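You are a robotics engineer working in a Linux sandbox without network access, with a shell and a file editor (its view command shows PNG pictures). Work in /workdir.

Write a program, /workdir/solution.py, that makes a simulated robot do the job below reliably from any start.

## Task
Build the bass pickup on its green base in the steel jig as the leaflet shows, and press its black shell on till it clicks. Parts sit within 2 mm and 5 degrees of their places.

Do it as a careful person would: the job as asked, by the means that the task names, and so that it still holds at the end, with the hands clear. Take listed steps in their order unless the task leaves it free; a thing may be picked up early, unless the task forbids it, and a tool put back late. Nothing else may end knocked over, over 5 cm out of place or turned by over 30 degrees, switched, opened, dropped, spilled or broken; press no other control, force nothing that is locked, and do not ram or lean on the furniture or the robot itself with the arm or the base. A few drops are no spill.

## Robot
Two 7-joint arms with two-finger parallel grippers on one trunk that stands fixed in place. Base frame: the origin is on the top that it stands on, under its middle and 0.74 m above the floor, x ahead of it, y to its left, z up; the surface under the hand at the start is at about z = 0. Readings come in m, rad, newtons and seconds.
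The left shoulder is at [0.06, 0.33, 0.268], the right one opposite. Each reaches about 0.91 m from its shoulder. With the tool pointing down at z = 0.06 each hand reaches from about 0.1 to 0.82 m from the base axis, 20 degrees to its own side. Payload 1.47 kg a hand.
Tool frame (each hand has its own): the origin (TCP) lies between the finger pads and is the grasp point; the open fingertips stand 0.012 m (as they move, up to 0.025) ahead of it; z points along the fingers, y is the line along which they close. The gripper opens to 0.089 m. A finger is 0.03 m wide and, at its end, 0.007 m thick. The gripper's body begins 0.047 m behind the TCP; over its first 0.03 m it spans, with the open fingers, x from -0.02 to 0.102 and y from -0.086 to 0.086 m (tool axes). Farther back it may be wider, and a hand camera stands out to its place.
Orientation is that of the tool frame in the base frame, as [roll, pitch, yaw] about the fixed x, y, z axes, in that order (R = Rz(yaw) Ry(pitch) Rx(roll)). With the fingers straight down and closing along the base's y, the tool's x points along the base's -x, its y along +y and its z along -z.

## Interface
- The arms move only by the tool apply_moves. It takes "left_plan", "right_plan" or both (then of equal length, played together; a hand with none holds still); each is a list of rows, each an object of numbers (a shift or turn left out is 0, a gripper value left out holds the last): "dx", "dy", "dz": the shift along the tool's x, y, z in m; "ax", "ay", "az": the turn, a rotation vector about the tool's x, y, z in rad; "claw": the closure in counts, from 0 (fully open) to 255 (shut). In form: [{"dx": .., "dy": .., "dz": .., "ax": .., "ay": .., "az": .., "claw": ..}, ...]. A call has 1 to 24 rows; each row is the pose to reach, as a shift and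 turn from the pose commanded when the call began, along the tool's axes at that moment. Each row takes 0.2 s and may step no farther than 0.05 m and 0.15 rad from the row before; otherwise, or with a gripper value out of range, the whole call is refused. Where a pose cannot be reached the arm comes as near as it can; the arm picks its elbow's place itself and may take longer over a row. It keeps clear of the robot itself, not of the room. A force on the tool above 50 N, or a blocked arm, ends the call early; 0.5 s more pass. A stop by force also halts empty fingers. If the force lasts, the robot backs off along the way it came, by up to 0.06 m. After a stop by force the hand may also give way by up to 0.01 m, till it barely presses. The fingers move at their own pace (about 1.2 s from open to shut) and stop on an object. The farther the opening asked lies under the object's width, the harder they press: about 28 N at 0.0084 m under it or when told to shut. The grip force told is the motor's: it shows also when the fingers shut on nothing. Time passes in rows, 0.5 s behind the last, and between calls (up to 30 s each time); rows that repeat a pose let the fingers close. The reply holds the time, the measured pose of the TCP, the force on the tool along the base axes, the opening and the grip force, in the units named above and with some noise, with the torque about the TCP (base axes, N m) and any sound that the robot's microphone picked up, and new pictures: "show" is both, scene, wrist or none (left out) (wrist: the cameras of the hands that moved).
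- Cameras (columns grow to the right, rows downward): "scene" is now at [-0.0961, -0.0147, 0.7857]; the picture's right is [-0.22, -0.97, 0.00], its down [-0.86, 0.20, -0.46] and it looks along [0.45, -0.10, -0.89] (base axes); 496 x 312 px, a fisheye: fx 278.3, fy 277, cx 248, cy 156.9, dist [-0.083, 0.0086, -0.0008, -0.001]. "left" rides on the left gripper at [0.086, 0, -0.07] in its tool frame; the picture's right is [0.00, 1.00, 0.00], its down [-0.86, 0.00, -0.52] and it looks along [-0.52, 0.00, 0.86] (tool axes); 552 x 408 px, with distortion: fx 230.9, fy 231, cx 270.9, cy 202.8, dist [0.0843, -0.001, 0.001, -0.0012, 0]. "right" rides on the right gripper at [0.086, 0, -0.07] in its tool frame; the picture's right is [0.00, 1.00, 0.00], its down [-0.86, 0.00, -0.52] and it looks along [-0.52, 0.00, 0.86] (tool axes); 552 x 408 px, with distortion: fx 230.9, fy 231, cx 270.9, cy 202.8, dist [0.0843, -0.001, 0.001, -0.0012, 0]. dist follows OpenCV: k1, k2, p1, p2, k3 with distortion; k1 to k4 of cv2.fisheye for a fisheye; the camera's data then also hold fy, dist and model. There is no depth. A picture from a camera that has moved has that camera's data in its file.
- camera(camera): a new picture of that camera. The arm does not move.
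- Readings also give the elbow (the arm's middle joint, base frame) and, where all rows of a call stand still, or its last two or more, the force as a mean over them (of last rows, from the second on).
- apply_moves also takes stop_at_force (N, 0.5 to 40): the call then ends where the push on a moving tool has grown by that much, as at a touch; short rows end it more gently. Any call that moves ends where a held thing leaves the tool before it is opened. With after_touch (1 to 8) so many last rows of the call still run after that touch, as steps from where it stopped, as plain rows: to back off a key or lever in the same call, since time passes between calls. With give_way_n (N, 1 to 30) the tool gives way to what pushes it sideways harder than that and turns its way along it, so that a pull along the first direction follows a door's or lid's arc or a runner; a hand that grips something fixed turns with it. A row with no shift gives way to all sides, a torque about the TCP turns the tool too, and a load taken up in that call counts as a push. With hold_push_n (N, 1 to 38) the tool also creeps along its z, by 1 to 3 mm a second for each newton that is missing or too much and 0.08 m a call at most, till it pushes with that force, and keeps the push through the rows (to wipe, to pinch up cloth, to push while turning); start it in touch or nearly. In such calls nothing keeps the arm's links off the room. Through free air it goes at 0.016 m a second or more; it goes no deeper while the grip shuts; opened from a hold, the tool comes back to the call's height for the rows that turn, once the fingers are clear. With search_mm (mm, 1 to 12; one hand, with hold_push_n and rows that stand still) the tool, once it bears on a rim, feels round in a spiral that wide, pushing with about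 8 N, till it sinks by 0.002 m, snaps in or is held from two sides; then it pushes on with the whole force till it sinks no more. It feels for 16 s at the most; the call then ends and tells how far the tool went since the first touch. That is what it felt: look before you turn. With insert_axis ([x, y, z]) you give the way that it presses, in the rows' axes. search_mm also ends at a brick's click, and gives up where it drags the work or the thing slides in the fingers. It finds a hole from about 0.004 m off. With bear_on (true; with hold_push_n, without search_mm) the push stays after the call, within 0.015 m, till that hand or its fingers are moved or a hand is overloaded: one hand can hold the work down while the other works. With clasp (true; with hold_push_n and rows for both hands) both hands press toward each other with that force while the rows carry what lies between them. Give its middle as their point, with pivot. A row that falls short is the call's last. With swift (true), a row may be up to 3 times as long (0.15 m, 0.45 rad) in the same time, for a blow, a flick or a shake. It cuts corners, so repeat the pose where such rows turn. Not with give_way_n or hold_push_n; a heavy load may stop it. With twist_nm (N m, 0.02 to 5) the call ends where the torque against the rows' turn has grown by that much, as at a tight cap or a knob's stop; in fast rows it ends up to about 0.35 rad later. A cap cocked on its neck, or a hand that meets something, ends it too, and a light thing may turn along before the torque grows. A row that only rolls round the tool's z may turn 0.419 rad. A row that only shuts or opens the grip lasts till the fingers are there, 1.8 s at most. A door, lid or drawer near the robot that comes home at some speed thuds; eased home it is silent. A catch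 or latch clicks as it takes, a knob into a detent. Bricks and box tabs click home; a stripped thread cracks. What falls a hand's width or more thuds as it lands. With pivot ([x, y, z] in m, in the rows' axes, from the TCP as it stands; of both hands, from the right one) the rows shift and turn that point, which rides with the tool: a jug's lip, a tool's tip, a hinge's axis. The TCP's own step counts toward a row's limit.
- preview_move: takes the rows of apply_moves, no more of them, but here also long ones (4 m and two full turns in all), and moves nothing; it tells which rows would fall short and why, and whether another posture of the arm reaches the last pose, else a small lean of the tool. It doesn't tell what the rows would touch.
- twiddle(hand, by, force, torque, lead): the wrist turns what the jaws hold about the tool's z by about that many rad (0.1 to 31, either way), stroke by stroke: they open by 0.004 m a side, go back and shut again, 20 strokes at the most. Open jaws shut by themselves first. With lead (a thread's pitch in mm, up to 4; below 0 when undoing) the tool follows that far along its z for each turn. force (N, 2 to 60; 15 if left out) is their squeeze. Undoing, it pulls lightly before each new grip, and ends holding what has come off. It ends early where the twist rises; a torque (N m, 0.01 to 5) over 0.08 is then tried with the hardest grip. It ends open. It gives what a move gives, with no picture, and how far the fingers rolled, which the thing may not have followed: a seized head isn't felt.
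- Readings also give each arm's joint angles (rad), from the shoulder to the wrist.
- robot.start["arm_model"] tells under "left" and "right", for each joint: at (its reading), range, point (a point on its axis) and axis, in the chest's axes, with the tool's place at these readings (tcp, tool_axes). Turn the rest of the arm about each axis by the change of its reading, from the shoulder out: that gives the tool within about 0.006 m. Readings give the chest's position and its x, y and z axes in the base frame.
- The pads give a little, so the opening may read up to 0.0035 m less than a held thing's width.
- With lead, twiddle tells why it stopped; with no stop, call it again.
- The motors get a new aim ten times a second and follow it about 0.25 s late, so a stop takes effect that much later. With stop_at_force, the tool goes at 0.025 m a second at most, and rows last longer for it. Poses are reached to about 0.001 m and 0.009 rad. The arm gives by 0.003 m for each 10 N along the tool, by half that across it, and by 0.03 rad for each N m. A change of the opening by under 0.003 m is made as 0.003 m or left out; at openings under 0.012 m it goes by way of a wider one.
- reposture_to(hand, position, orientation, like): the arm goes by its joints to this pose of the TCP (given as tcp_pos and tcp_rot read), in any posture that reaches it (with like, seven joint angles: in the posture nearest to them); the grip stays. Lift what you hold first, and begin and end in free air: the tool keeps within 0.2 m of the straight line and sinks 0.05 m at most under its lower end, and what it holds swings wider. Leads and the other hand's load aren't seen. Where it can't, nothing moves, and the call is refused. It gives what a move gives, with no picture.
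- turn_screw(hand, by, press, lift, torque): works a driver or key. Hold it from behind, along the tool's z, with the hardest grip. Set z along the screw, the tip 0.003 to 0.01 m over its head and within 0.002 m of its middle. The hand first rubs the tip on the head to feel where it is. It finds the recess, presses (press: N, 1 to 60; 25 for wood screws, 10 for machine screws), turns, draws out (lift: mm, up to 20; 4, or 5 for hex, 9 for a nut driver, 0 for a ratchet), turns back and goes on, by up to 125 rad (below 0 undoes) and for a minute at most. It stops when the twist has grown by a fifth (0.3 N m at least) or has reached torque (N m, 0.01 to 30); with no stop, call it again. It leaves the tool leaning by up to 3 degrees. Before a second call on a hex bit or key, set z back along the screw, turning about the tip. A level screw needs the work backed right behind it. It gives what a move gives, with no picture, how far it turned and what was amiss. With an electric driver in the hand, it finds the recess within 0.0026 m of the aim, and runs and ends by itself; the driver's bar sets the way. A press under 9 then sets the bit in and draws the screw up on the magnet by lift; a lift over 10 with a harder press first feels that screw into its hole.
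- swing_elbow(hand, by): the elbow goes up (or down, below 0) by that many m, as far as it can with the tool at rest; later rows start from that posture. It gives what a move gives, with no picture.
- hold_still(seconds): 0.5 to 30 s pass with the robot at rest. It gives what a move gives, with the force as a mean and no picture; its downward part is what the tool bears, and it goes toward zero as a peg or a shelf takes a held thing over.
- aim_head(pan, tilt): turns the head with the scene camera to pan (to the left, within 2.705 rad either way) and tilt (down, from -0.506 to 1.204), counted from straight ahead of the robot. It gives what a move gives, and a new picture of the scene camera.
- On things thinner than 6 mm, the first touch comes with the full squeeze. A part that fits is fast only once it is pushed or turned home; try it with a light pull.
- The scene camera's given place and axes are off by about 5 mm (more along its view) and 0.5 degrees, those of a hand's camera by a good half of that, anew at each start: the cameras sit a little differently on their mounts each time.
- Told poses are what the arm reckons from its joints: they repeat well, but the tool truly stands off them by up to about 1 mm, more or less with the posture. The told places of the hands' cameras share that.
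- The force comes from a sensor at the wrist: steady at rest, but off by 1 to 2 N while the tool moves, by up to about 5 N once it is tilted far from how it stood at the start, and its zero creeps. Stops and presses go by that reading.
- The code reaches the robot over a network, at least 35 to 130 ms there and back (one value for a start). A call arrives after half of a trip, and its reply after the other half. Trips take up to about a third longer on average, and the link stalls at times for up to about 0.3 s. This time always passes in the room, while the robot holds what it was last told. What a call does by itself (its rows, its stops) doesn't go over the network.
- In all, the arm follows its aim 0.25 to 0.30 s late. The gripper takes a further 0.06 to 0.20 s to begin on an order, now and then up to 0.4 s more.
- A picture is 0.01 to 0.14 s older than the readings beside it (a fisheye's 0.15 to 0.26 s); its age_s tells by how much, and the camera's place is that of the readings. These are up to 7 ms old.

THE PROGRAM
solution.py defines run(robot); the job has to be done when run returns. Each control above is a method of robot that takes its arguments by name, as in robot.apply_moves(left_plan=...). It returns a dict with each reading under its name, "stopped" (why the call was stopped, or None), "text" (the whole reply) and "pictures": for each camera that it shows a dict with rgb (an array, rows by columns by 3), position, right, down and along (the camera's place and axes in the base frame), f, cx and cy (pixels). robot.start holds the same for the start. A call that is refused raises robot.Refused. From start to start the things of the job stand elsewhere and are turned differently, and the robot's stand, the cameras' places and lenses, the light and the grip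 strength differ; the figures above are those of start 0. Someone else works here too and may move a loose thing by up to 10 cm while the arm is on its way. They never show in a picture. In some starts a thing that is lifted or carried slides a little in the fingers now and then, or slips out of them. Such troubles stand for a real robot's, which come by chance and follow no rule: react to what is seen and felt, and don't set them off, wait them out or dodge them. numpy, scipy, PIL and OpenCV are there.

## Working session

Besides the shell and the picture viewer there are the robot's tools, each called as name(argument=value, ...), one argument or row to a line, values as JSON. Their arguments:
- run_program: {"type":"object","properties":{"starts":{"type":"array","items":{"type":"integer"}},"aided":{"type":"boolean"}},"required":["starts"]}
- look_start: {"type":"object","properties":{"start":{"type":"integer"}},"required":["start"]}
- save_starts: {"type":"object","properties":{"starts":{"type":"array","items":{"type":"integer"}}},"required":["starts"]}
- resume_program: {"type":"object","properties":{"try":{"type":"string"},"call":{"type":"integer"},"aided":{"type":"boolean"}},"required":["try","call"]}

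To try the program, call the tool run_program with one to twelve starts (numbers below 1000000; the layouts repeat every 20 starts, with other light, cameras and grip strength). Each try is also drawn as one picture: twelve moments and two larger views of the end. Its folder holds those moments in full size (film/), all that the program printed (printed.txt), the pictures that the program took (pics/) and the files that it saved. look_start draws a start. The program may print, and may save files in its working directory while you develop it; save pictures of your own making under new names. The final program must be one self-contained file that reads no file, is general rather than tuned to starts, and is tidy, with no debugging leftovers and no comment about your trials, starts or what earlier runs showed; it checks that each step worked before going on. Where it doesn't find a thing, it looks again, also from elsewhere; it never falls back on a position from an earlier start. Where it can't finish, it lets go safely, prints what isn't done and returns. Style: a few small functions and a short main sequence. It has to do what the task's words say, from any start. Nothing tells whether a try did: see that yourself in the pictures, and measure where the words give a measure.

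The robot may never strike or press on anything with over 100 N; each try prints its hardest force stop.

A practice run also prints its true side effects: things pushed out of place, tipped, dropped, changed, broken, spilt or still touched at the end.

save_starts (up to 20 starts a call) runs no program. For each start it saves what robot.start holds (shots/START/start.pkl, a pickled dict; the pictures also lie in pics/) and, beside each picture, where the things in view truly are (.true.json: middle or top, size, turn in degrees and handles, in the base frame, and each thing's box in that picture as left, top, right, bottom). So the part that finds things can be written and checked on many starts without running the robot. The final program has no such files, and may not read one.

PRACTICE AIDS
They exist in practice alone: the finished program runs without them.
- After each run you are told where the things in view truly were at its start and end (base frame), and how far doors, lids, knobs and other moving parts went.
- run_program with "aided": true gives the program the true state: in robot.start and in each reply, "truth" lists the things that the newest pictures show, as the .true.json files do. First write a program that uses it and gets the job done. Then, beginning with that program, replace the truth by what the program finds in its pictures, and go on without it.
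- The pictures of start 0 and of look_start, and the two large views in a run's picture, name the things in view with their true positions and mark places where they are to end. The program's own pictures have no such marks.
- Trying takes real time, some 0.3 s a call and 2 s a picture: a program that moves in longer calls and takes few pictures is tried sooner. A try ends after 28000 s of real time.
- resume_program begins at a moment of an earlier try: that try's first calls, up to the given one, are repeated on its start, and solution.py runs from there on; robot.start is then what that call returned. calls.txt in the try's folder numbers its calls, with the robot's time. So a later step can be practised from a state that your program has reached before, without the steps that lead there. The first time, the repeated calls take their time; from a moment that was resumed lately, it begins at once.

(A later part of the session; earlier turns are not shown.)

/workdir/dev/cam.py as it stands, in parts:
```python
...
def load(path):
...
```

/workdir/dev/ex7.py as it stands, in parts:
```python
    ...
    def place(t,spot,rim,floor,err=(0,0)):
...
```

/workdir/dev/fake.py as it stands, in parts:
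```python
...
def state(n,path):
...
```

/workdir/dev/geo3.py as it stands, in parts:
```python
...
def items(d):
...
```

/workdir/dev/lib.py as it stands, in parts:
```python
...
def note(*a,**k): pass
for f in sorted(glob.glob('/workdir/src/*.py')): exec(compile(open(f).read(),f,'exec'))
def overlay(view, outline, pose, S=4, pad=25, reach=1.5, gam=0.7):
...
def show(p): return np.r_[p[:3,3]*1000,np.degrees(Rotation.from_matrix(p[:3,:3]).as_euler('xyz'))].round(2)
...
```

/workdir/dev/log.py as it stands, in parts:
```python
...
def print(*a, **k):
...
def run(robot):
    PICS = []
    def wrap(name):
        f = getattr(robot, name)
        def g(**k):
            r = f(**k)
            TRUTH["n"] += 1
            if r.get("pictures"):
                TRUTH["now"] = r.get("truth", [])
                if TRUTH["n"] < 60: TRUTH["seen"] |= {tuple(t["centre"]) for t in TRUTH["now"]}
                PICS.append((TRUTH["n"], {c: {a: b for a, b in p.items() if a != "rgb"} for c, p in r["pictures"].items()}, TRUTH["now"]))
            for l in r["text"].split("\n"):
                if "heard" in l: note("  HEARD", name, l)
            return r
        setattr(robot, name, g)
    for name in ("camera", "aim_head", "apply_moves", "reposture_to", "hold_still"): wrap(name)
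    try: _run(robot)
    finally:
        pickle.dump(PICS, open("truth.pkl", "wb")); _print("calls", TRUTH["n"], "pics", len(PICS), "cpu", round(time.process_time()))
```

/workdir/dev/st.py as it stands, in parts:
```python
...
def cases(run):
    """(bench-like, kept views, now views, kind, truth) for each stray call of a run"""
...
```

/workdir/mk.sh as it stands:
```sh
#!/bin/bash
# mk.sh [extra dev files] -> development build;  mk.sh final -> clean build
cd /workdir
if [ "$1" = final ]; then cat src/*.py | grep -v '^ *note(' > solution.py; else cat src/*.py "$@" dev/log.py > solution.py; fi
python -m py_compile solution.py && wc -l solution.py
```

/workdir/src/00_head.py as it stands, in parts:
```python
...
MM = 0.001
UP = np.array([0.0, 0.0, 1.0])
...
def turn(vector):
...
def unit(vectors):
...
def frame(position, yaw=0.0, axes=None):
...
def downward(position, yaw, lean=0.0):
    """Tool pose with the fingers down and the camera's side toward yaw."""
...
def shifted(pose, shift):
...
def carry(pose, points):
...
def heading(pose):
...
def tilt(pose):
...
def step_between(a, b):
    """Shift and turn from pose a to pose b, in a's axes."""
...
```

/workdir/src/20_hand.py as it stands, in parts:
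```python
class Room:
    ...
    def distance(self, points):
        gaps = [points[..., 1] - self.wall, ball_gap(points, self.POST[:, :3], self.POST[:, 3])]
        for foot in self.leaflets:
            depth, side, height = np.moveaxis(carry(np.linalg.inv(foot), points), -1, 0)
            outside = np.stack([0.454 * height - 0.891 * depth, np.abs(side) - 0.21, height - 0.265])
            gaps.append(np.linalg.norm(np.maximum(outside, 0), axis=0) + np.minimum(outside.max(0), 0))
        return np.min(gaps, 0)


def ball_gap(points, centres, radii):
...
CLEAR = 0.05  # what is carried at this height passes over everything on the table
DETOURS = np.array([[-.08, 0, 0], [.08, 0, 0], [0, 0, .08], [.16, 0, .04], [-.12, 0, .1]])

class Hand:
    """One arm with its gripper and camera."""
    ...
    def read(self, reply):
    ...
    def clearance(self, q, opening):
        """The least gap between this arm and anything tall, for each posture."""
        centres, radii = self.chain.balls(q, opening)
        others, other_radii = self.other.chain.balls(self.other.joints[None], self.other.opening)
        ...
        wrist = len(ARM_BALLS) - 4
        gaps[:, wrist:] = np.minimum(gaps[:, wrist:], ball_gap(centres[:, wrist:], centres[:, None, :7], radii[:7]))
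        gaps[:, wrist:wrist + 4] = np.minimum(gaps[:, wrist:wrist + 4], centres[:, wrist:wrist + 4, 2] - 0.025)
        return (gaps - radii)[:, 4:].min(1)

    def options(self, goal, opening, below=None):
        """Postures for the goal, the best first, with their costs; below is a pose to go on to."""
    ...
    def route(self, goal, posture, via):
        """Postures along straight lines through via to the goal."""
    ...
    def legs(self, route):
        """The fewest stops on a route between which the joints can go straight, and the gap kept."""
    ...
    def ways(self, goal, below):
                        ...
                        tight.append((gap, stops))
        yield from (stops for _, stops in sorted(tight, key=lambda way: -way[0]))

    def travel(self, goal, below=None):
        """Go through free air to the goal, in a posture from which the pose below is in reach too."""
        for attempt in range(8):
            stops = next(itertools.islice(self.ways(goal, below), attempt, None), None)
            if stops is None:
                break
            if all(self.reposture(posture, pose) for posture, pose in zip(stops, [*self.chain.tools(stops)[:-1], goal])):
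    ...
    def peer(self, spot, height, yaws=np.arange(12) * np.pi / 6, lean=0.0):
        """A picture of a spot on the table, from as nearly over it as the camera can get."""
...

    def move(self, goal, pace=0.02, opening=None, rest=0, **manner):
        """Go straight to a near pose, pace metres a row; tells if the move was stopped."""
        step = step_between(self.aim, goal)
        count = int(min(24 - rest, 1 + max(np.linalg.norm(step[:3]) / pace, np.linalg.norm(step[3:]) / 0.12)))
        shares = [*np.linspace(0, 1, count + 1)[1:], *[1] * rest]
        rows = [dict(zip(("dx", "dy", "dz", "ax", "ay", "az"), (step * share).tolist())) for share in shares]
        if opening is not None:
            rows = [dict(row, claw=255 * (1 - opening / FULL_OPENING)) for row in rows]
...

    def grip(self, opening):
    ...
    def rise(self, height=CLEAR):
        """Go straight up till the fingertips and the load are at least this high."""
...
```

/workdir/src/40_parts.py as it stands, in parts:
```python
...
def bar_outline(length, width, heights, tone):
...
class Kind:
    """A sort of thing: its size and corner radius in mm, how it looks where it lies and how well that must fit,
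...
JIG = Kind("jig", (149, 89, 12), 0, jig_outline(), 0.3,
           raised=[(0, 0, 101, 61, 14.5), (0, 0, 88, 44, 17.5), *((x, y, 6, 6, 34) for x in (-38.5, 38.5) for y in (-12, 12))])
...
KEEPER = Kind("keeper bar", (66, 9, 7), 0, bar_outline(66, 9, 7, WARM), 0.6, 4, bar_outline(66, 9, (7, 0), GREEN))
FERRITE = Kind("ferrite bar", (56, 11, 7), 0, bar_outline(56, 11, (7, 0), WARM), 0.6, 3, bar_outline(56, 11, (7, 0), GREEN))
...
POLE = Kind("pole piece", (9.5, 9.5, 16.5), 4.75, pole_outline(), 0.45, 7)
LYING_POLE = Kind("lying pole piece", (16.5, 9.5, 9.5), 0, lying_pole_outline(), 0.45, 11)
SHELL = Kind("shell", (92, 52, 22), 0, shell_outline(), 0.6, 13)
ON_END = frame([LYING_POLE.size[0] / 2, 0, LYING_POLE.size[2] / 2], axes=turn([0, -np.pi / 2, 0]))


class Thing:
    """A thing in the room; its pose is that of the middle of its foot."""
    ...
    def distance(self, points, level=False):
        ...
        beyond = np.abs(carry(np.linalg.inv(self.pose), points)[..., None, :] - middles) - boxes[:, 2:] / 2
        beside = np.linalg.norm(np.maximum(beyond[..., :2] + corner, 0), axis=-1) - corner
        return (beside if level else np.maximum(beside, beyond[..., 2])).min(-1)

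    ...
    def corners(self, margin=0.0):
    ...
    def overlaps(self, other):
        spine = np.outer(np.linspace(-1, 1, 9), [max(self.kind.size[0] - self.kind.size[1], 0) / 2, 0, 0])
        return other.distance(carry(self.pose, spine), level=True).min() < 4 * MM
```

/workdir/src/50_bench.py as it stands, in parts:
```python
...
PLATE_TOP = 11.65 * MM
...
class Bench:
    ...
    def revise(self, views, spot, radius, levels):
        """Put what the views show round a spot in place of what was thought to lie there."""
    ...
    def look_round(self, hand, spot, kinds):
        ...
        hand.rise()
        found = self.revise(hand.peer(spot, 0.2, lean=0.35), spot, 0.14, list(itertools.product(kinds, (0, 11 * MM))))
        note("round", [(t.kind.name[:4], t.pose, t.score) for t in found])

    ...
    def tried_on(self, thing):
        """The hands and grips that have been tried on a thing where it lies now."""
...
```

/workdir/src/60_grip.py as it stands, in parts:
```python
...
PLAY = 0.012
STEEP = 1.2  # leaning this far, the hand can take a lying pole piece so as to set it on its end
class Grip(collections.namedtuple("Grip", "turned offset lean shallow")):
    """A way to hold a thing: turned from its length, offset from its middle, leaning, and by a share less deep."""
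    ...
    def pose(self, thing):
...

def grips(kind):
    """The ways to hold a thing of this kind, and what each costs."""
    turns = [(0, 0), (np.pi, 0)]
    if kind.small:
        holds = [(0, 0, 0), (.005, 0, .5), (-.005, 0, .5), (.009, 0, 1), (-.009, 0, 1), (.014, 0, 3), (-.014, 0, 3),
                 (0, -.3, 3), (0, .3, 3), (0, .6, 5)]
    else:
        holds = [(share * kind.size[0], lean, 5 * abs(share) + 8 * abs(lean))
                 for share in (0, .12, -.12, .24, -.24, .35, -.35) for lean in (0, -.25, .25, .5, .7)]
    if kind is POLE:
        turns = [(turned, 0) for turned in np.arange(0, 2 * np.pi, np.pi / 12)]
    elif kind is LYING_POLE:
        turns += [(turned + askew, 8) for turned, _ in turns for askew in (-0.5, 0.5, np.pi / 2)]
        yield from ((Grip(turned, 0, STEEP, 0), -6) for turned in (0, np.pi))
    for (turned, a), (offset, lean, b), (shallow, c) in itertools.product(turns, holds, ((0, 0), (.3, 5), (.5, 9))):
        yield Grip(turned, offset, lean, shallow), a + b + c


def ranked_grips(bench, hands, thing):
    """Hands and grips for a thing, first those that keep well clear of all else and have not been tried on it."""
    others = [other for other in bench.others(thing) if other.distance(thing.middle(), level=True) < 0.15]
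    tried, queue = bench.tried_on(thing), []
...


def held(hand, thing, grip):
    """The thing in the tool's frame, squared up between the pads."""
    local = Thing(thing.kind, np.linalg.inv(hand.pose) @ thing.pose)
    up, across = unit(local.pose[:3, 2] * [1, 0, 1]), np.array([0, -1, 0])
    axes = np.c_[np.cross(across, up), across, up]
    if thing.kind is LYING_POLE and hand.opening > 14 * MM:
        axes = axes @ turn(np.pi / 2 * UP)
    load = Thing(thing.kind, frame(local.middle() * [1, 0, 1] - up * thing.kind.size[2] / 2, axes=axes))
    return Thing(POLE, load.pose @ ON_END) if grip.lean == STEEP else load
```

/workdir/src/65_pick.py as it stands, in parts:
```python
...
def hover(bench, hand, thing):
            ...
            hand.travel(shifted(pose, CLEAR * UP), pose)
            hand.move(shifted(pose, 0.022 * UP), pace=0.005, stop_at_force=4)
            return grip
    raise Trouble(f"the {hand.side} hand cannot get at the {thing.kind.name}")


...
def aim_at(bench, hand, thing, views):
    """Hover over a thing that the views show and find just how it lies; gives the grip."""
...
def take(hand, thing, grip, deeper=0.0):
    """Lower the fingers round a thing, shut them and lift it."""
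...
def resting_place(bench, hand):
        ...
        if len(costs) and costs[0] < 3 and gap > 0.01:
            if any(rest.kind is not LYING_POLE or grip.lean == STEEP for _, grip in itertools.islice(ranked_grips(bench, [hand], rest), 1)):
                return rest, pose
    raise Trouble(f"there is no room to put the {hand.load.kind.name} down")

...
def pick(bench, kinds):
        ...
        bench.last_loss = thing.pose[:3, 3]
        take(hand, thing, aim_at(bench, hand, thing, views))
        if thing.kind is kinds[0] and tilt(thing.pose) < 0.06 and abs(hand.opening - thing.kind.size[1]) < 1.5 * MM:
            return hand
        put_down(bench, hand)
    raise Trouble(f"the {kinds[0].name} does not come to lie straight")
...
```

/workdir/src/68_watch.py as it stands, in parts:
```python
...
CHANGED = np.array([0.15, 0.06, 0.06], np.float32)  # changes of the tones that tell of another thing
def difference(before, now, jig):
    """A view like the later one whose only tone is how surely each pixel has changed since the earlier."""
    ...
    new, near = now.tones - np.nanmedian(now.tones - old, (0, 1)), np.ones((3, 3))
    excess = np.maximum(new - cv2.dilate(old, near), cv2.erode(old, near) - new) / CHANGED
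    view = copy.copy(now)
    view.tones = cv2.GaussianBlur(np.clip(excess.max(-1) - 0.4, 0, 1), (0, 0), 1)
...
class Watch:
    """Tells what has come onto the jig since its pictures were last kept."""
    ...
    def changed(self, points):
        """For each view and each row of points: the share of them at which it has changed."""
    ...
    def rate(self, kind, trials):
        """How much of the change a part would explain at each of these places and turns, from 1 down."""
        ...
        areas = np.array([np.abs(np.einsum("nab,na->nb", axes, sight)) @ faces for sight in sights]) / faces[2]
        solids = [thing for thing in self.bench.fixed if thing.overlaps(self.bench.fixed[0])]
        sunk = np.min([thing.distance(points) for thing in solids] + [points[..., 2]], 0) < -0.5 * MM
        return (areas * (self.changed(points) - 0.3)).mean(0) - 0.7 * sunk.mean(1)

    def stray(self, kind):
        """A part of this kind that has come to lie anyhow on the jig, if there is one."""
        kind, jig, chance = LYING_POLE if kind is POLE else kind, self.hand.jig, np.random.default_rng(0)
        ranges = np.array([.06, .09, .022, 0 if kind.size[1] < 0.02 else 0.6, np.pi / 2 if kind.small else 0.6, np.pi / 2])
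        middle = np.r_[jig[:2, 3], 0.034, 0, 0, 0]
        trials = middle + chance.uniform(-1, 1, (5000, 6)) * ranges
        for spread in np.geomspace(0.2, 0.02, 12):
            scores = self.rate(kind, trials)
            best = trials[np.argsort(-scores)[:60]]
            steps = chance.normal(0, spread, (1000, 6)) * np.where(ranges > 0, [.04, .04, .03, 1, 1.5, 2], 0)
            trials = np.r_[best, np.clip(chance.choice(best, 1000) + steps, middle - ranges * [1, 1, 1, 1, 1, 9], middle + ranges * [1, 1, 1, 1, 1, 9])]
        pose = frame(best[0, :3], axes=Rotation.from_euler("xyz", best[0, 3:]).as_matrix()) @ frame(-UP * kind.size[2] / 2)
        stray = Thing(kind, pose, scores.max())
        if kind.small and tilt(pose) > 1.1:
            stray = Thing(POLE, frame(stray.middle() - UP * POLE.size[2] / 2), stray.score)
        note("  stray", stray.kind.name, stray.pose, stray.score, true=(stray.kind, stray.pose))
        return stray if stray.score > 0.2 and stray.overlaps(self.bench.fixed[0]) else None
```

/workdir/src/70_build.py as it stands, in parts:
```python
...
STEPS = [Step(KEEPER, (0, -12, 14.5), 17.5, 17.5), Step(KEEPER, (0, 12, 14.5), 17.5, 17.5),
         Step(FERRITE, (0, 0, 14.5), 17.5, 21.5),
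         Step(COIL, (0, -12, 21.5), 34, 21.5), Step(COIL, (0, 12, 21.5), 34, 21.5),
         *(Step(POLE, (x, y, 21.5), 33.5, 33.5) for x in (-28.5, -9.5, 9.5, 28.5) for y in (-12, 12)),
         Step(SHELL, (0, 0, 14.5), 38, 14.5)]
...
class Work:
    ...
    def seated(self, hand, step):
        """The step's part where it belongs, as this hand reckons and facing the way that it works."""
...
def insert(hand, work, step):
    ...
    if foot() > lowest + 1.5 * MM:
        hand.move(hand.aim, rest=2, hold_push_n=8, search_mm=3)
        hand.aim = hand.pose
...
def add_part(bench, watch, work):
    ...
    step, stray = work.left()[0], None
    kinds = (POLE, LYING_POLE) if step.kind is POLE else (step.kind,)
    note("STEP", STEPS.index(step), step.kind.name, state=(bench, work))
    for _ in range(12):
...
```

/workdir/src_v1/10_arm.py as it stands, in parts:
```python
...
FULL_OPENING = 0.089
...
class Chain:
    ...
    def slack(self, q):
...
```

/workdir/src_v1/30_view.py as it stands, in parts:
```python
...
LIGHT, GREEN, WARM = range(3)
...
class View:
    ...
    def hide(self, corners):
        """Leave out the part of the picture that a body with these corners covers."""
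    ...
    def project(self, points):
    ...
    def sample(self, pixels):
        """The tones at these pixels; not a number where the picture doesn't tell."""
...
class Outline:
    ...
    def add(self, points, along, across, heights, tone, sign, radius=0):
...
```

```bash
cd /workdir/dev; cat > t1.py <<'EOF'
from fake import *
robot,bench,work=state(5,'/workdir/runs/024_start5/state_563.pkl')
t=[t for t in bench.things if t.kind is FERRITE][0]
R,L=bench.hands
g=Grip(np.pi,-.01344,.7,0); p=g.pose(t)
L.grip(0.023); L.travel(shifted(p,CLEAR*UP),p); L.move(p); L.grip(0.011); L.load=held(L,t,g); L.rise()
step=STEPS[2]
L.travel(shifted(work.seated(L,step).pose@np.linalg.inv(L.load.pose),(CLEAR-step.place[2])*UP)); print(L.joints)
L.load=None; L.grip(0.043)
print(L.clearance(L.joints[None],L.opening))
goal=downward([0.2, 0.6, 0.3], -0.5)
postures,_,gaps=L.options(goal,L.opening); print(postures[:16:2],gaps[:16:2])
middle=(L.pose[:3,3]+goal[:3,3])/2
for via in [[], *([middle + way] for way in DETOURS)]:
    out=[]
    for q in postures[:16:2]:
        r=L.route(goal,q,via); out.append(None if r is None else (len(L.legs(r)[0]),round(L.legs(r)[1],3)))
    print(via,out)
EOF
python t1.py
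```

```text
[ 1.889 -0.598 -1.001  2.924  1.675 -0.049 -2.421]
[0.06]
[[-1.093 -0.604  0.     2.375  0.     1.37  -1.593]
 [-1.093 -0.604  0.     2.375  0.     1.37  -1.593]
 [-0.798 -0.622 -0.222  2.373 -0.131  1.381 -1.455]
 [-0.639 -0.649 -0.339  2.37  -0.205  1.397 -1.377]
 [-1.387 -0.622  0.223  2.373  0.131  1.381 -1.73 ]
 [-1.469 -0.634  0.283  2.371  0.169  1.388 -1.77 ]
 [-0.431 -0.704 -0.482  2.362 -0.308  1.431 -1.267]
 [-1.546 -0.649  0.339  2.369  0.205  1.397 -1.808]] [0.142 0.142 0.167 0.174 0.127 0.126 0.169 0.126]
[] [None, None, None, None, None, None, None, None]
[array([0.14 , 0.332, 0.192])] [None, None, None, None, None, None, None, None]
[array([0.3  , 0.332, 0.192])] [None, None, None, None, None, None, None, None]
[array([0.22 , 0.332, 0.272])] [None, None, None, None, None, None, None, None]
[array([0.38 , 0.332, 0.232])] [None, None, None, None, None, None, None, None]
[array([0.1  , 0.332, 0.292])] [None, None, None, None, None, None, None, None]
```

```bash
cd /workdir; python - <<'EOF'
import re
def sub(f,a,b,n=1):
    s=open(f).read(); assert s.count(a)>=1,(f,a); open(f,'w').write(s.replace(a,b) if n==0 else s.replace(a,b,n))
P='src/40_parts.py'
sub(P,'''        beside = np.linalg.norm(np.maximum(beyond[..., :2] + corner, 0), axis=-1) - corner
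''','''        beside = box_gap(beyond[..., :2] + corner) - corner
''')
sub(P,'''ON_END = frame([LYING_POLE.size[0] / 2, 0, LYING_POLE.size[2] / 2], axes=turn([0, -np.pi / 2, 0]))
''','''FALLEN = {POLE: LYING_POLE,
          KEEPER: Kind("keeper bar on its edge", (66, 7, 9), 0, bar_outline(66, 7, 9, WARM), 0.5, 10),
          FERRITE: Kind("ferrite bar on its edge", (56, 7, 11), 0, bar_outline(56, 7, (11, 0), WARM), 0.5, 12)}
UPRIGHT = {fallen: kind for kind, fallen in FALLEN.items()}
''')
A='src/10_arm.py'
sub(A,'''            outside = np.stack([0.454 * height - 0.891 * depth, np.abs(side) - 0.21, height - 0.265])
            gaps.append(np.linalg.norm(np.maximum(outside, 0), axis=0) + np.minimum(outside.max(0), 0))
        return np.min(gaps, 0)
''','''            gaps.append(box_gap(np.stack([0.454 * height - 0.891 * depth, np.abs(side) - 0.21, height - 0.265], -1)))
        return np.min(gaps, 0)


def box_gap(beyond):
    """Distance from a box, below zero inside it, given how far points lie beyond each pair of its faces."""
    return np.linalg.norm(np.maximum(beyond, 0), axis=-1) + np.minimum(beyond.max(-1), 0)
''')
H='src/20_hand.py'
sub(H,'''        gaps[:, wrist:] = np.minimum(gaps[:, wrist:], ball_gap(centres[:, wrist:], centres[:, None, :7], radii[:7]))
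''','''        own = radii[:7] + FOOT_MARGIN * (np.arange(7) < 3)
        gaps[:, wrist:] = np.minimum(gaps[:, wrist:], ball_gap(centres[:, wrist:], centres[:, None, :7], own))
''')
sub(H,'''DETOURS =''','''FOOT_MARGIN = 0.025  # the robot keeps its hand about this far off the arm's own foot
DETOURS =''')
sub(H,'''        yield from (stops for _, stops in sorted(tight, key=lambda way: -way[0]))
''','''        yield from (stops for _, stops in sorted(tight, key=lambda way: -way[0]))
        share, chance = np.linspace(0, 1, 25)[:, None], np.random.default_rng(0)
        for size, posture in itertools.product(np.linspace(0, 0.8, 40), postures[:16:4]):
            route = self.joints + share * (posture - self.joints) + np.sin(np.pi * share) * chance.normal(0, size, 7)
            stops, gap = self.legs(route)
            if gap > min(0.015, here - 0.003, gaps[0] - 0.003) and self.chain.slack(stops).min() > 0.02:
                yield stops
''')
sub(H,'''    def move(self, goal, pace=0.02, opening=None, rest=0, **manner):
        """Go straight to a near pose, pace metres a row; tells if the move was stopped."""
        step = step_between(self.aim, goal)
        count = int(min(24 - rest, 1 + max(np.linalg.norm(step[:3]) / pace, np.linalg.norm(step[3:]) / 0.12)))
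        shares = [*np.linspace(0, 1, count + 1)[1:], *[1] * rest]
        rows = [dict(zip(("dx", "dy", "dz", "ax", "ay", "az"), (step * share).tolist())) for share in shares]
        if opening''','''    def rows(self, goal, pace=0.02, rest=0):
        step = step_between(self.aim, goal)
        count = int(min(24 - rest, 1 + max(np.linalg.norm(step[:3]) / pace, np.linalg.norm(step[3:]) / 0.12)))
        shares = [*np.linspace(0, 1, count + 1)[1:], *[1] * rest]
        return [dict(zip(("dx", "dy", "dz", "ax", "ay", "az"), (step * share).tolist())) for share in shares]

    def reaches(self, goal):
        return "fall short" not in self.robot.preview_move(**{self.side + "_plan": self.rows(goal)})["text"]

    def move(self, goal, pace=0.02, opening=None, rest=0, **manner):
        """Go straight to a near pose, pace metres a row; tells if the move was stopped."""
        rows = self.rows(goal, pace, rest)
        if opening''')
EOF
cat > dev/exp.py <<'EOF'
def run(robot):
    h = Hand(robot, "left")
    print(robot.preview_move(left_plan=h.rows(shifted(h.pose, 0.05 * UP)))["text"])
    print(robot.preview_move(left_plan=h.rows(shifted(h.pose, np.array([0.3,0,-.05]))))["text"])
    print(robot.preview_move(left_plan=h.rows(shifted(h.pose, np.array([0,0,-.3]))))["text"])
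EOF
./mk.sh dev/exp.py
```

```text
1430 solution.pyTraceback (most recent call last):
  File "<stdin>", line 15, in <module>
  File "<stdin>", line 3, in sub
AssertionError: ('src/10_arm.py', '            outside = np.stack([0.454 * height - 0.891 * depth, np.abs(side) - 0.21, height - 0.265])\n            gaps.append(np.linalg.norm(np.maximum(outside, 0), axis=0) + np.minimum(outside.max(0), 0))\n        return np.min(gaps, 0)\n')
```

run_program(
  starts=[0],
)

```text
start 0: the program crashed; ended at 0 s after 0 calls; force stops 0; side effects: none; picture: runs/026_start0/film.png
truly, at the start (base frame, m): ferrite bar middle [0.239, 0.249, 0.018], turned -79.0 degrees; keeper bar middle [0.293, 0.259, 0.018], turned -79.0 degrees; keeper bar middle [0.347, 0.269, 0.018], turned -79.0 degrees; pickup coil middle [0.263, -0.085, 0.006], turned 97.0 degrees; pickup coil middle [0.223, -0.245, 0.006], turned 47.0 degrees; pole piece middle [0.361, -0.078, 0.008], turned -6.0 degrees; pole piece middle [0.358, -0.017, 0.008], turned 5.0 degrees; pole piece middle [0.305, 0.14, 0.008], turned 64.0 degrees; pole piece middle [0.387, -0.016, 0.008], turned 164.0 degrees; pole piece middle [0.343, -0.327, 0.008], turned 2.0 degrees; pickup shell middle [0.374, 0.057, 0.011], turned 108.0 degrees; pole stand middle [0.366, -0.16, 0.006], turned -90.0 degrees; leaflet middle [0.571, -0.02, 0.133], turned -93.0 degrees; ribbed board middle [0.293, 0.259, 0.007], turned -79.0 degrees; pickup base middle [0.241, 0.04, 0.023], turned -90.0 degrees; scrap tray middle [0.316, 0.46, 0.014], turned -90.0 degrees
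truly, at the end (base frame, m): ferrite bar middle [0.239, 0.249, 0.018], turned -79.0 degrees; keeper bar middle [0.293, 0.259, 0.018], turned -79.0 degrees; keeper bar middle [0.347, 0.269, 0.018], turned -79.0 degrees; pickup coil middle [0.263, -0.085, 0.006], turned 97.0 degrees; pickup coil middle [0.223, -0.245, 0.006], turned 47.0 degrees; pole piece middle [0.361, -0.078, 0.008], turned -6.0 degrees; pole piece middle [0.358, -0.017, 0.008], turned 5.0 degrees; pole piece middle [0.305, 0.14, 0.008], turned 64.0 degrees; pole piece middle [0.387, -0.016, 0.008], turned 164.0 degrees; pole piece middle [0.343, -0.327, 0.008], turned 2.0 degrees; pickup shell middle [0.374, 0.057, 0.011], turned 108.0 degrees; pole stand middle [0.366, -0.16, 0.006], turned -90.0 degrees; leaflet middle [0.571, -0.02, 0.133], turned -93.0 degrees; ribbed board middle [0.293, 0.259, 0.007], turned -79.0 degrees; pickup base middle [0.241, 0.04, 0.023], turned -90.0 degrees; scrap tray middle [0.316, 0.46, 0.014], turned -90.0 degrees
calls 0 pics 0 cpu 0
Traceback (most recent call last):
  File "solution.py", line 1428, in run
    try: _run(robot)
         ~~~~^^^^^^^
  File "solution.py", line 1361, in run
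    print(robot.preview_move(left_plan=h.rows(shifted(h.pose, 0.05 * UP)))["text"])
                                       ^^^^^^
AttributeError: 'Hand' object has no attribute 'rows'
```

```bash
cd /workdir; cat > dev/ed.py <<'EOF'
import glob
def sub(a,b):
    fs=[f for f in sorted(glob.glob('/workdir/src/*.py')) if a in open(f).read()]
    assert len(fs)==1 and open(fs[0]).read().count(a)==1,(fs,a)
    s=open(fs[0]).read(); open(fs[0],'w').write(s.replace(a,b))
def between(a,z,b):
    """replace from a up to (not including) z"""
    fs=[f for f in sorted(glob.glob('/workdir/src/*.py')) if a in open(f).read()]
    assert len(fs)==1 and open(fs[0]).read().count(a)==1,(fs,a)
    s=open(fs[0]).read(); i=s.index(a); j=s.index(z,i+1) if z else len(s); open(fs[0],'w').write(s[:i]+b+s[j:])
EOF
cd dev; python - <<'EOF'
from ed import *
sub('''            outside = np.stack([0.454 * height - 0.891 * depth, np.abs(side) - 0.21, height - 0.265])
            gaps.append(np.linalg.norm(np.maximum(outside, 0), axis=0) + np.minimum(outside.max(0), 0))
        return np.min(gaps, 0)
''','''            gaps.append(box_gap(np.stack([0.454 * height - 0.891 * depth, np.abs(side) - 0.21, height - 0.265], -1)))
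        return np.min(gaps, 0)


def box_gap(beyond):
    """Distance from a box, below zero inside it, given how far points lie beyond each pair of its faces."""
    return np.linalg.norm(np.maximum(beyond, 0), axis=-1) + np.minimum(beyond.max(-1), 0)
''')
sub('''        gaps[:, wrist:] = np.minimum(gaps[:, wrist:], ball_gap(centres[:, wrist:], centres[:, None, :7], radii[:7]))
''','''        own = radii[:7] + FOOT_MARGIN * (np.arange(7) < 3)
        gaps[:, wrist:] = np.minimum(gaps[:, wrist:], ball_gap(centres[:, wrist:], centres[:, None, :7], own))
''')
sub('''DETOURS =''','''FOOT_MARGIN = 0.025  # the robot keeps its hand about this far off the arm's own foot
DETOURS =''')
sub('''        yield from (stops for _, stops in sorted(tight, key=lambda way: -way[0]))
''','''        yield from (stops for _, stops in sorted(tight, key=lambda way: -way[0]))
        share, chance = np.linspace(0, 1, 25)[:, None], np.random.default_rng(0)
        for size, posture in itertools.product(np.linspace(0, 0.8, 40), postures[:16:4]):
            route = self.joints + share * (posture - self.joints) + np.sin(np.pi * share) * chance.normal(0, size, 7)
            stops, gap = self.legs(route)
            if gap > min(0.015, here - 0.003, gaps[0] - 0.003) and self.chain.slack(stops).min() > 0.02:
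                yield stops
''')
between('''    def move(self, goal, pace=0.02''','''        if opening is not None''','''    def rows(self, goal, pace=0.02, rest=0):
        step = step_between(self.aim, goal)
        count = int(min(24 - rest, 1 + max(np.linalg.norm(step[:3]) / pace, np.linalg.norm(step[3:]) / 0.12)))
        shares = [*np.linspace(0, 1, count + 1)[1:], *[1] * rest]
        return [dict(zip(("dx", "dy", "dz", "ax", "ay", "az"), (step * share).tolist())) for share in shares]

    def reaches(self, goal):
        return "would fall short" not in self.robot.preview_move(**{self.side + "_plan": self.rows(goal)})["text"]

    def move(self, goal, pace=0.02, opening=None, rest=0, **manner):
        """Go straight to a near pose, pace metres a row; tells if the move was stopped."""
        rows = self.rows(goal, pace, rest)
''')
sub('''            hand.move(shifted(pose, 0.022 * UP), pace=0.005, stop_at_force=4)
            return grip
''','''            if hand.reaches(pose):
                hand.move(shifted(pose, 0.022 * UP), pace=0.005, stop_at_force=4)
                return grip
''')
between('def grips(kind):','def ranked_grips','''def grips(kind):
    """The ways to hold a thing of this kind, and what each costs."""
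    along, across = [(0, 0), (np.pi, 0)], [(np.pi / 2, 9), (-np.pi / 2, 9)]
    short = [(0, 0, 0), (.005, 0, .5), (-.005, 0, .5), (.009, 0, 1), (-.009, 0, 1), (.014, 0, 3), (-.014, 0, 3),
             (0, -.3, 3), (0, .3, 3), (0, .6, 5)]
    long = [(share * kind.size[0], lean, 5 * abs(share) + 8 * abs(lean))
            for share in (0, .12, -.12, .24, -.24, .35, -.35) for lean in (0, -.25, .25, .5, .7)]
    if kind is POLE:
        ways = [([(turned, 0) for turned in np.arange(0, 2 * np.pi, np.pi / 12)], short)]
    elif kind is LYING_POLE:
        ways = [(along + across + [(turned + askew, 8) for turned, _ in along for askew in (-0.5, 0.5)], short)]
    else:
        ways = [(along, long), (across * bool(kind.size[0] + PLAY < FULL_OPENING), [(0, 0, 0), (.005, .3, 1), (.005, .6, 2)])]
    if kind in UPRIGHT:
        yield from ((Grip(turned, 0, STEEP, 0), -6) for turned, _ in (along if kind.small else across))
    for turns, holds in ways:
        for (turned, a), (offset, lean, b), (shallow, c) in itertools.product(turns, holds, ((0, 0), (.3, 5), (.5, 9))):
            yield Grip(turned, offset, lean, shallow), a + b + c


''')
between('def held(hand, thing, grip):',None,'''def held(hand, thing, grip):
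    """The thing in the tool's frame, squared up between the pads; the opening tells which way up it is."""
    local = Thing(thing.kind, np.linalg.inv(hand.pose) @ thing.pose)
    kind, up, across = thing.kind, unit(local.pose[:3, 2] * [1, 0, 1]), np.array([0, -1, 0])
    by_ends = hand.opening > kind.size[1] + 5 * MM
    if grip.lean == STEEP:
        kind, up = UPRIGHT[kind], np.cross(up, across)
    elif not by_ends:
        kind = min(kind, FALLEN.get(kind, UPRIGHT.get(kind, kind)), key=lambda form: abs(form.size[1] - hand.opening))
    axes = np.c_[np.cross(across, up), across, up] @ turn(by_ends * np.pi / 2 * UP)
    return Thing(kind, frame(local.middle() * [1, 0, 1] - up * kind.size[2] / 2, axes=axes))


''')
sub('''            if any(rest.kind is not LYING_POLE or grip.lean == STEEP for _, grip in itertools.islice(ranked_grips(bench, [hand], rest), 1)):
                return rest, pose
''','''            for _, grip in itertools.islice(ranked_grips(bench, [hand], rest), 1):
                if grip.lean == STEEP * (rest.kind in UPRIGHT):
                    return rest, pose
''')
sub('''        take(hand, thing, aim_at(bench, hand, thing, views))
        if thing.kind is kinds[0] and tilt(thing.pose) < 0.06 and abs(hand.opening - thing.kind.size[1]) < 1.5 * MM:
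            return hand
''','''        grip = aim_at(bench, hand, thing, views)
        take(hand, thing, grip)
        square = tilt(thing.pose) < 0.06 and abs(grip.lean) < 0.35 and abs(hand.opening - kinds[0].size[1]) < 1.2 * MM
        if square and hand.load.kind is kinds[0]:
            return hand
''')
sub('''    kinds = (POLE, LYING_POLE) if step.kind is POLE else (step.kind,)
''','''    kinds = (step.kind, FALLEN[step.kind]) if step.kind in FALLEN else (step.kind,)
''')
sub('''        found = self.revise(hand.peer(spot, 0.2, lean=0.35), spot, 0.14, list(itertools.product(kinds, (0, 11 * MM))))
''','''        levels = [(kind, z) for kind in kinds for z in (0, 11 * MM) if kind.small or kind not in UPRIGHT]
        found = self.revise(hand.peer(spot, 0.2, lean=0.35), spot, 0.14, levels)
''')
sub('''        hand.move(hand.aim, rest=2, hold_push_n=8, search_mm=3)''','''        hand.move(hand.aim, rest=2, hold_push_n=8, search_mm=3, insert_axis=(-hand.aim[2, :3]).tolist())''')
sub('''    excess = np.maximum(new - cv2.dilate(old, near), cv2.erode(old, near) - new) / CHANGED
''','''    excess = np.clip(np.maximum(new - cv2.dilate(old, near), cv2.erode(old, near) - new), 0, 1) / CHANGED
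''')
between('''        solids = [thing for thing in self.bench.fixed''',None,'''        solids = [thing for thing in self.bench.fixed if thing.overlaps(self.bench.fixed[0])]
        gaps = np.min([thing.distance(points) for thing in solids] + [points[..., 2]], 0)
        afloat = gaps.reshape(len(trials), 2, -1).min(2).max(1) - 0.14 * kind.size[2] - MM
        sunk = np.clip(-gaps / (2 * MM), 0, 1).mean(1)
        return (areas * (self.changed(points) - 0.3)).mean(0) - 1.5 * sunk - 40 * np.maximum(afloat, 0)

    def stray(self, kind):
        """A part of this kind that has come to lie anyhow on the jig, if there is one."""
        kind, jig, chance = LYING_POLE if kind is POLE else kind, self.hand.jig, np.random.default_rng(0)
        reach = JIG.size[1::-1] / 2 + kind.size[0] / 2
        ranges = np.array([*reach, .028, 0 if kind.size[1] < 0.02 else 0.6, np.pi / 2 if kind.small else 0.6, np.pi])
        middle = np.r_[jig[:2, 3], 0.03, 0, 0, 0]
        trials = middle + chance.uniform(-1, 1, (10000, 6)) * ranges
        for spread in np.geomspace(0.25, 0.015, 16):
            scores = self.rate(kind, trials)
            best = trials[np.argsort(-scores)[:80]]
            steps = chance.normal(0, spread, (1000, 6)) * [.04, .04, .03, 1, 1.5, 2]
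            trials = np.r_[best, np.clip(chance.choice(best, 1000) + steps, middle - ranges, middle + ranges)]
        pose = frame(best[0, :3], axes=Rotation.from_euler("xyz", best[0, 3:]).as_matrix()) @ frame(-UP * kind.size[2] / 2)
        stray = Thing(kind, pose, scores.max())
        if kind.small and tilt(pose) > 1.1:
            stray = Thing(POLE, frame(stray.middle() - UP * POLE.size[2] / 2), stray.score)
        note("  stray", stray.kind.name, stray.pose, stray.score, true=(stray.kind, stray.pose))
        near = self.bench.fixed[0].distance(stray.corners(), level=True).min() < 4 * MM
        return stray if near and stray.score > 0.25 and len(self.bench.tried_on(stray)) < 4 else None


''')
EOF
cat > st2.py <<'EOF'
from st import *
import types,time
NAMES = {"keeper bar": "keeper", "ferrite bar": "ferrite", "coil": "coil", "pole piece": "pole p", "shell": "shell"}
def watch_of(c):
    w=Watch.__new__(Watch); w.bench=types.SimpleNamespace(fixed=c['fixed'],tried_on=lambda t:[]); w.hand=types.SimpleNamespace(jig=c['jig'])
    w.changes=[difference(a,b,c['jig']) for a,b in zip(c['kept'],c['now'])]; w.views=dict(enumerate(c['now'])); w.kept=dict(enumerate(c['kept'])); return w
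import lib
if __name__=='__main__':
  for run in sys.argv[1:]:
    seen=set()
    for c in cases(run):
        T=[t for t in c['truth'] if NAMES[c['kind'].name] in t['name'] and np.abs(np.array(t['centre'][:2])-c['jig'][:2,3]).max()<0.13]
        T=[t for t in T if not any(f.kind is c['kind'] and np.linalg.norm(f.pose[:2,3]-t['centre'][:2])<0.003 for f in c['fixed'])]
        key=(len(c['fixed']),)+tuple(sorted(tuple(np.round(np.array(t['centre'])/0.004)) for t in T))
        if c['shows']>0.7 or key in seen: continue
        seen.add(key); got=[]
        lib.note=lambda *a,**k: got.append(k['true']+(a[3],))
        t0=time.time(); r=watch_of(c).stray(c['kind']); s=Thing(*got[0][:2]); m=s.middle()
        line='%s %d %s %s score %.2f %s'%(run,c['n'],s.kind.name,show(frame(m-c['jig'][:3,3],axes=s.pose[:3,:3])).round(0),got[0][2],'YES' if r else 'no')
        if T:
            t=min(T,key=lambda t:np.linalg.norm(t['centre']-m))
            line+=' err %s yaw %.0f tilt %s'%((turn(heading(s.pose)*UP).T@(t['centre']-m)*1000).round(1),(t['yaw']-np.degrees(heading(s.pose))+90)%180-90,t['tilt'])
        print(line,'%.1fs'%(time.time()-t0))
EOF
python st2.py 024_start4 024_start5 024_start6; python t1.py >/dev/null
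```

```text
024_start4 85 keeper bar [-74. -40.   4.   0.  -3. 156.] score 0.74 YES err [-0.1 -3.1  5.8] yaw 9 tilt 169 1.6s
024_start4 104 keeper bar [-78. 103.   4.  -0.   3. 111.] score -0.02 no 1.3s
024_start4 165 keeper bar [ 59.   6.   3.   0.  -3. -82.] score 0.79 no err [0.5 0.8 0.9] yaw 0 tilt 90 1.7s
024_start5 79 keeper bar [  13.  103.    3.   -0.    3. -161.] score 0.59 no err [ 0.3 -0.8 -0.1] yaw 3 tilt 180 1.6s
024_start5 167 keeper bar [  7.  28.  20.   0.   0. 124.] score 0.59 YES err [ 3.3 -3.1  0.9] yaw -3 tilt 90 1.5s
024_start5 257 keeper bar [  8.  29.  20.   0.  -0. 124.] score 0.60 YES err [ 2.1 -3.1  1.1] yaw -3 tilt 90 1.7s
024_start5 294 keeper bar [  12.  102.    3.    0.    2. -159.] score 0.54 no 1.5s
024_start5 589 ferrite bar [ -72. -101.    3.    0.    2.  -98.] score -0.02 no 1.9s
024_start6 89 keeper bar [ 78. -30.   2.  -0.  -2. 112.] score 0.35 no err [  1.4 -10.6   0.3] yaw -30 tilt 0 1.6s
```

```bash
cd /workdir/dev; python - <<'EOF'
from ed import *
between('def difference(before','class Watch','''def difference(before, now, jig):
    """A view like the later one whose only tone is how surely each pixel has changed, leaving out shadows on colour."""
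    marks = carry(jig, list(itertools.product((-.058, .058), (-.02, .02), [PLATE_TOP])))
    warp = cv2.getPerspectiveTransform(*(view.project(marks + 0.008 * UP).astype(np.float32) for view in (before, now)))
    old = cv2.warpPerspective(before.tones, warp, now.rgb.shape[1::-1], borderValue=[np.nan] * 3)
    new, near = now.tones - np.nanmedian(now.tones - old, (0, 1)), np.ones((3, 3))
    rise, fall = np.clip([new - cv2.dilate(old, near), cv2.erode(old, near) - new], 0, 1)
    steel = np.nanmedian(before.sample(before.project(marks[None])), (0, 1))
    fall[..., LIGHT] *= np.abs(new - steel)[..., GREEN:].sum(-1) < 0.09
    view = copy.copy(now)
    view.tones = cv2.GaussianBlur(np.clip((np.maximum(rise, fall) / CHANGED).max(-1) - 0.4, 0, 1), (0, 0), 1)
    return view


''')
EOF
python st2.py 024_start4 024_start5 024_start6; python st.py 024_start4:85 024_start4:165 024_start5:167 024_start6:89
```

```text
024_start4 85 keeper bar [-73. -38.   9.   0.  10. 165.] score 0.58 YES err [ 0.4 -1.4  0.2] yaw -0 tilt 169 1.7s
024_start4 104 keeper bar [-78. 103.   4.   0.  -3. -67.] score -0.02 no 1.5s
024_start4 165 keeper bar [ 61.   6.   4.   0.  -2. -82.] score 0.58 no err [ 0.1 -1.2  0.6] yaw 0 tilt 90 1.8s
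024_start5 79 keeper bar [  11.  108.    2.    0.    0. -159.] score 0.45 no err [0.8 4.1 1.1] yaw 1 tilt 180 1.6s
024_start5 167 keeper bar [ 13. 103.   3.   0.  -1.  22.] score 0.54 no err [-30.7 -63.6  18.7] yaw -81 tilt 90 1.5s
024_start5 257 keeper bar [  13.  100.    3.    0.    2. -158.] score 0.54 no err [28.4 61.  17.9] yaw -81 tilt 90 1.7s
024_start5 294 keeper bar [  11.  102.    3.    0.    1. -158.] score 0.54 no 1.5s
024_start5 589 ferrite bar [ -72.  -99.    4.    0.    4. -100.] score -0.02 no 1.9s
024_start6 89 keeper bar [ 77. -24.   3.   0.   2. 113.] score 0.16 no err [-3.9 -8.7  0.1] yaw -31 tilt 0 1.6s
```

View /workdir/tmp/a.png

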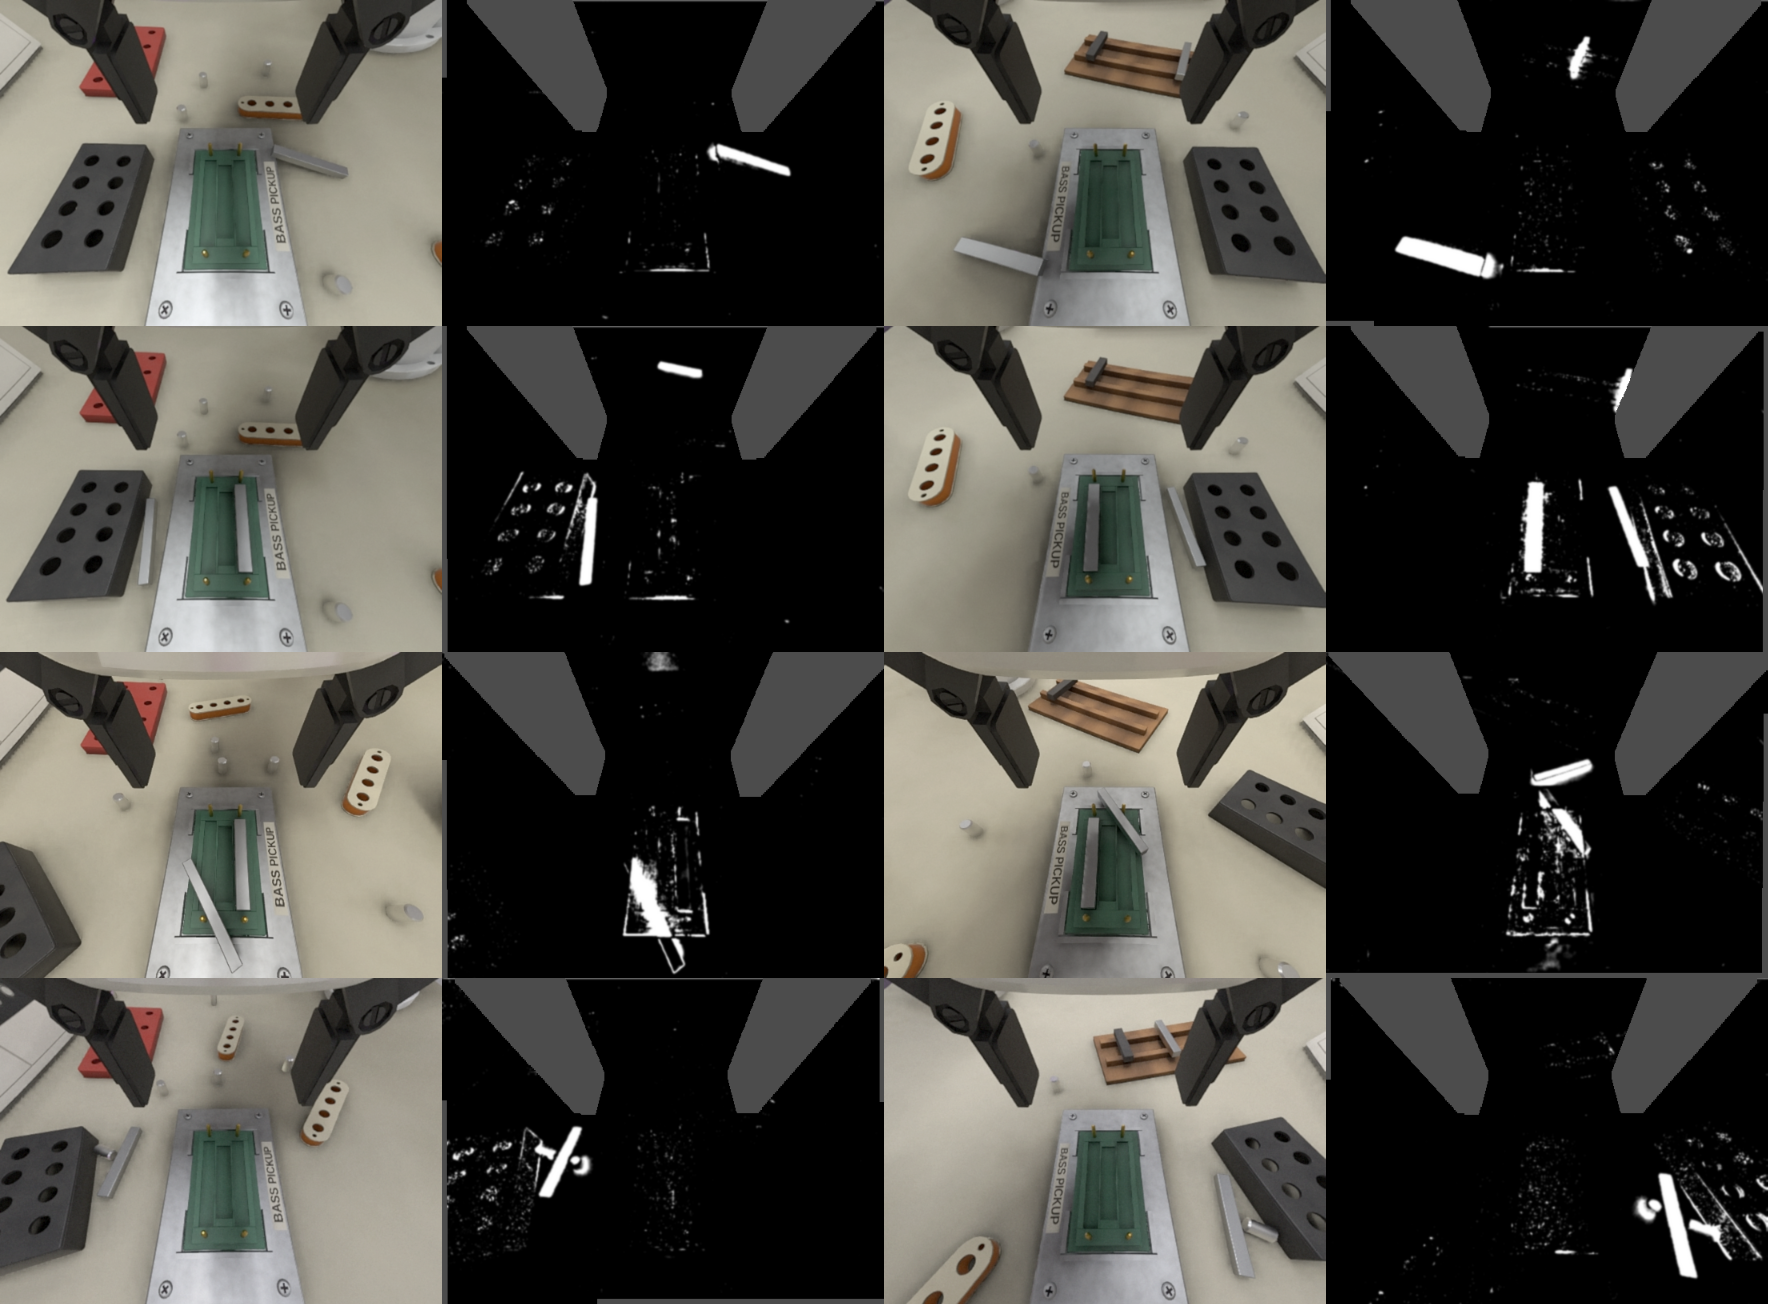

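```bash
cd /workdir/dev; python - <<'EOF'
from ed import *
between('''    def stray(self, kind):''',None,'''    def explain(self, kind):
        """A part of this kind, lying anyhow on or by the jig, that best explains the change."""
        chance = np.random.default_rng(0)
        reach = JIG.size[1::-1] / 2 + kind.size[0] / 2
        ranges = np.array([*reach, .028, 0 if kind.size[1] < 0.02 else 0.6, np.pi / 2 if kind.small else 0.6, np.pi])
        middle = np.r_[self.hand.jig[:2, 3], 0.03, 0, 0, 0]
        trials = middle + chance.uniform(-1, 1, (10000, 6)) * ranges
        for spread in np.geomspace(0.25, 0.015, 16):
            scores = self.rate(kind, trials)
            best = trials[np.argsort(-scores)[:80]]
            steps = chance.normal(0, spread, (1000, 6)) * [.04, .04, .03, 1, 1.5, 2]
            trials = np.r_[best, np.clip(chance.choice(best, 1000) + steps, middle - ranges, middle + ranges)]
        pose = frame(best[0, :3], axes=Rotation.from_euler("xyz", best[0, 3:]).as_matrix())
        if kind.small and tilt(pose) > 1.1:
            kind, pose = POLE, frame(best[0, :3])
        return Thing(kind, pose @ frame(-UP * kind.size[2] / 2), scores.max())

    def stray(self, kind):
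        """A part of this kind that has fallen on the jig, if there is one."""
        for _ in range(3):
            stray = self.explain(LYING_POLE if kind is POLE else kind)
            note("  stray", stray.kind.name, stray.pose, stray.score, true=(stray.kind, stray.pose))
            if stray.score < 0.22:
                return None
            if stray.overlaps(self.bench.fixed[0]) and len(self.bench.tried_on(stray)) < 4:
                return stray
            for view in self.changes:
                view.hide(stray.corners(2 * MM))
        return None


''')
sub('''        spine = np.outer(np.linspace(-1, 1, 9), [max(self.kind.size[0] - self.kind.size[1], 0) / 2, 0, 0])
''','''        spine = np.outer(np.linspace(-1, 1, 9), [max(self.kind.size[0] - self.kind.size[1], 0) / 2, 0, 0])
''')
EOF
sed -i 's/s=Thing(\*got\[0\]\[:2\])/got=got[-1:] if r else got; s=Thing(*got[0][:2])/' st2.py
python st2.py 024_start4 024_start5 024_start6; cd ..; grep -n "preview\|for name in" dev/log.py; sed -i 's/"reposture_to", "hold_still"/"reposture_to", "hold_still", "preview_move"/' dev/log.py; ./mk.sh dev/exp.py; grep -c preview runs/025_start5/calls.txt; tail -3 runs/025_start5/calls.txt
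```

```text
024_start4 85 keeper bar [-73. -38.   9.   0.  10. 165.] score 0.58 YES err [ 0.4 -1.4  0.2] yaw -0 tilt 169 1.7s
024_start4 104 keeper bar [-78. 103.   4.   0.  -3. -67.] score -0.02 no 1.4s
024_start4 165 keeper bar [-11.  -2.  24.   0.  -0. -90.] score 0.40 YES err [ -7.7  70.9 -19.7] yaw 8 tilt 90 3.4s
024_start5 79 keeper bar [  11.  108.    2.    0.    0. -159.] score 0.45 no err [0.8 4.1 1.1] yaw 1 tilt 180 2.9s
024_start5 167 keeper bar [ 10.  30.  22.   0.   1. 122.] score 0.51 YES err [ 3.1  0.8 -0.3] yaw -1 tilt 90 3.3s
024_start5 257 keeper bar [ 10.  30.  21.   0.   1. -61.] score 0.50 YES err [-2.4  0.5  0.2] yaw 2 tilt 90 3.3s
024_start5 294 keeper bar [  11.  102.    3.    0.    1. -158.] score 0.54 no 3.3s
024_start5 589 ferrite bar [ -72.  -99.    4.    0.    4. -100.] score -0.02 no 2.0s
024_start6 89 keeper bar [ 77. -24.   3.   0.   2. 113.] score 0.16 no err [-3.9 -8.7  0.1] yaw -31 tilt 0 1.5s
64:    for name in ("camera", "aim_head", "apply_moves", "reposture_to", "hold_still"): wrap(name)
1473 solution.py
1
573 958.2 s apply_moves
574 958.3 s preview_move
575 959.3 s apply_moves
```

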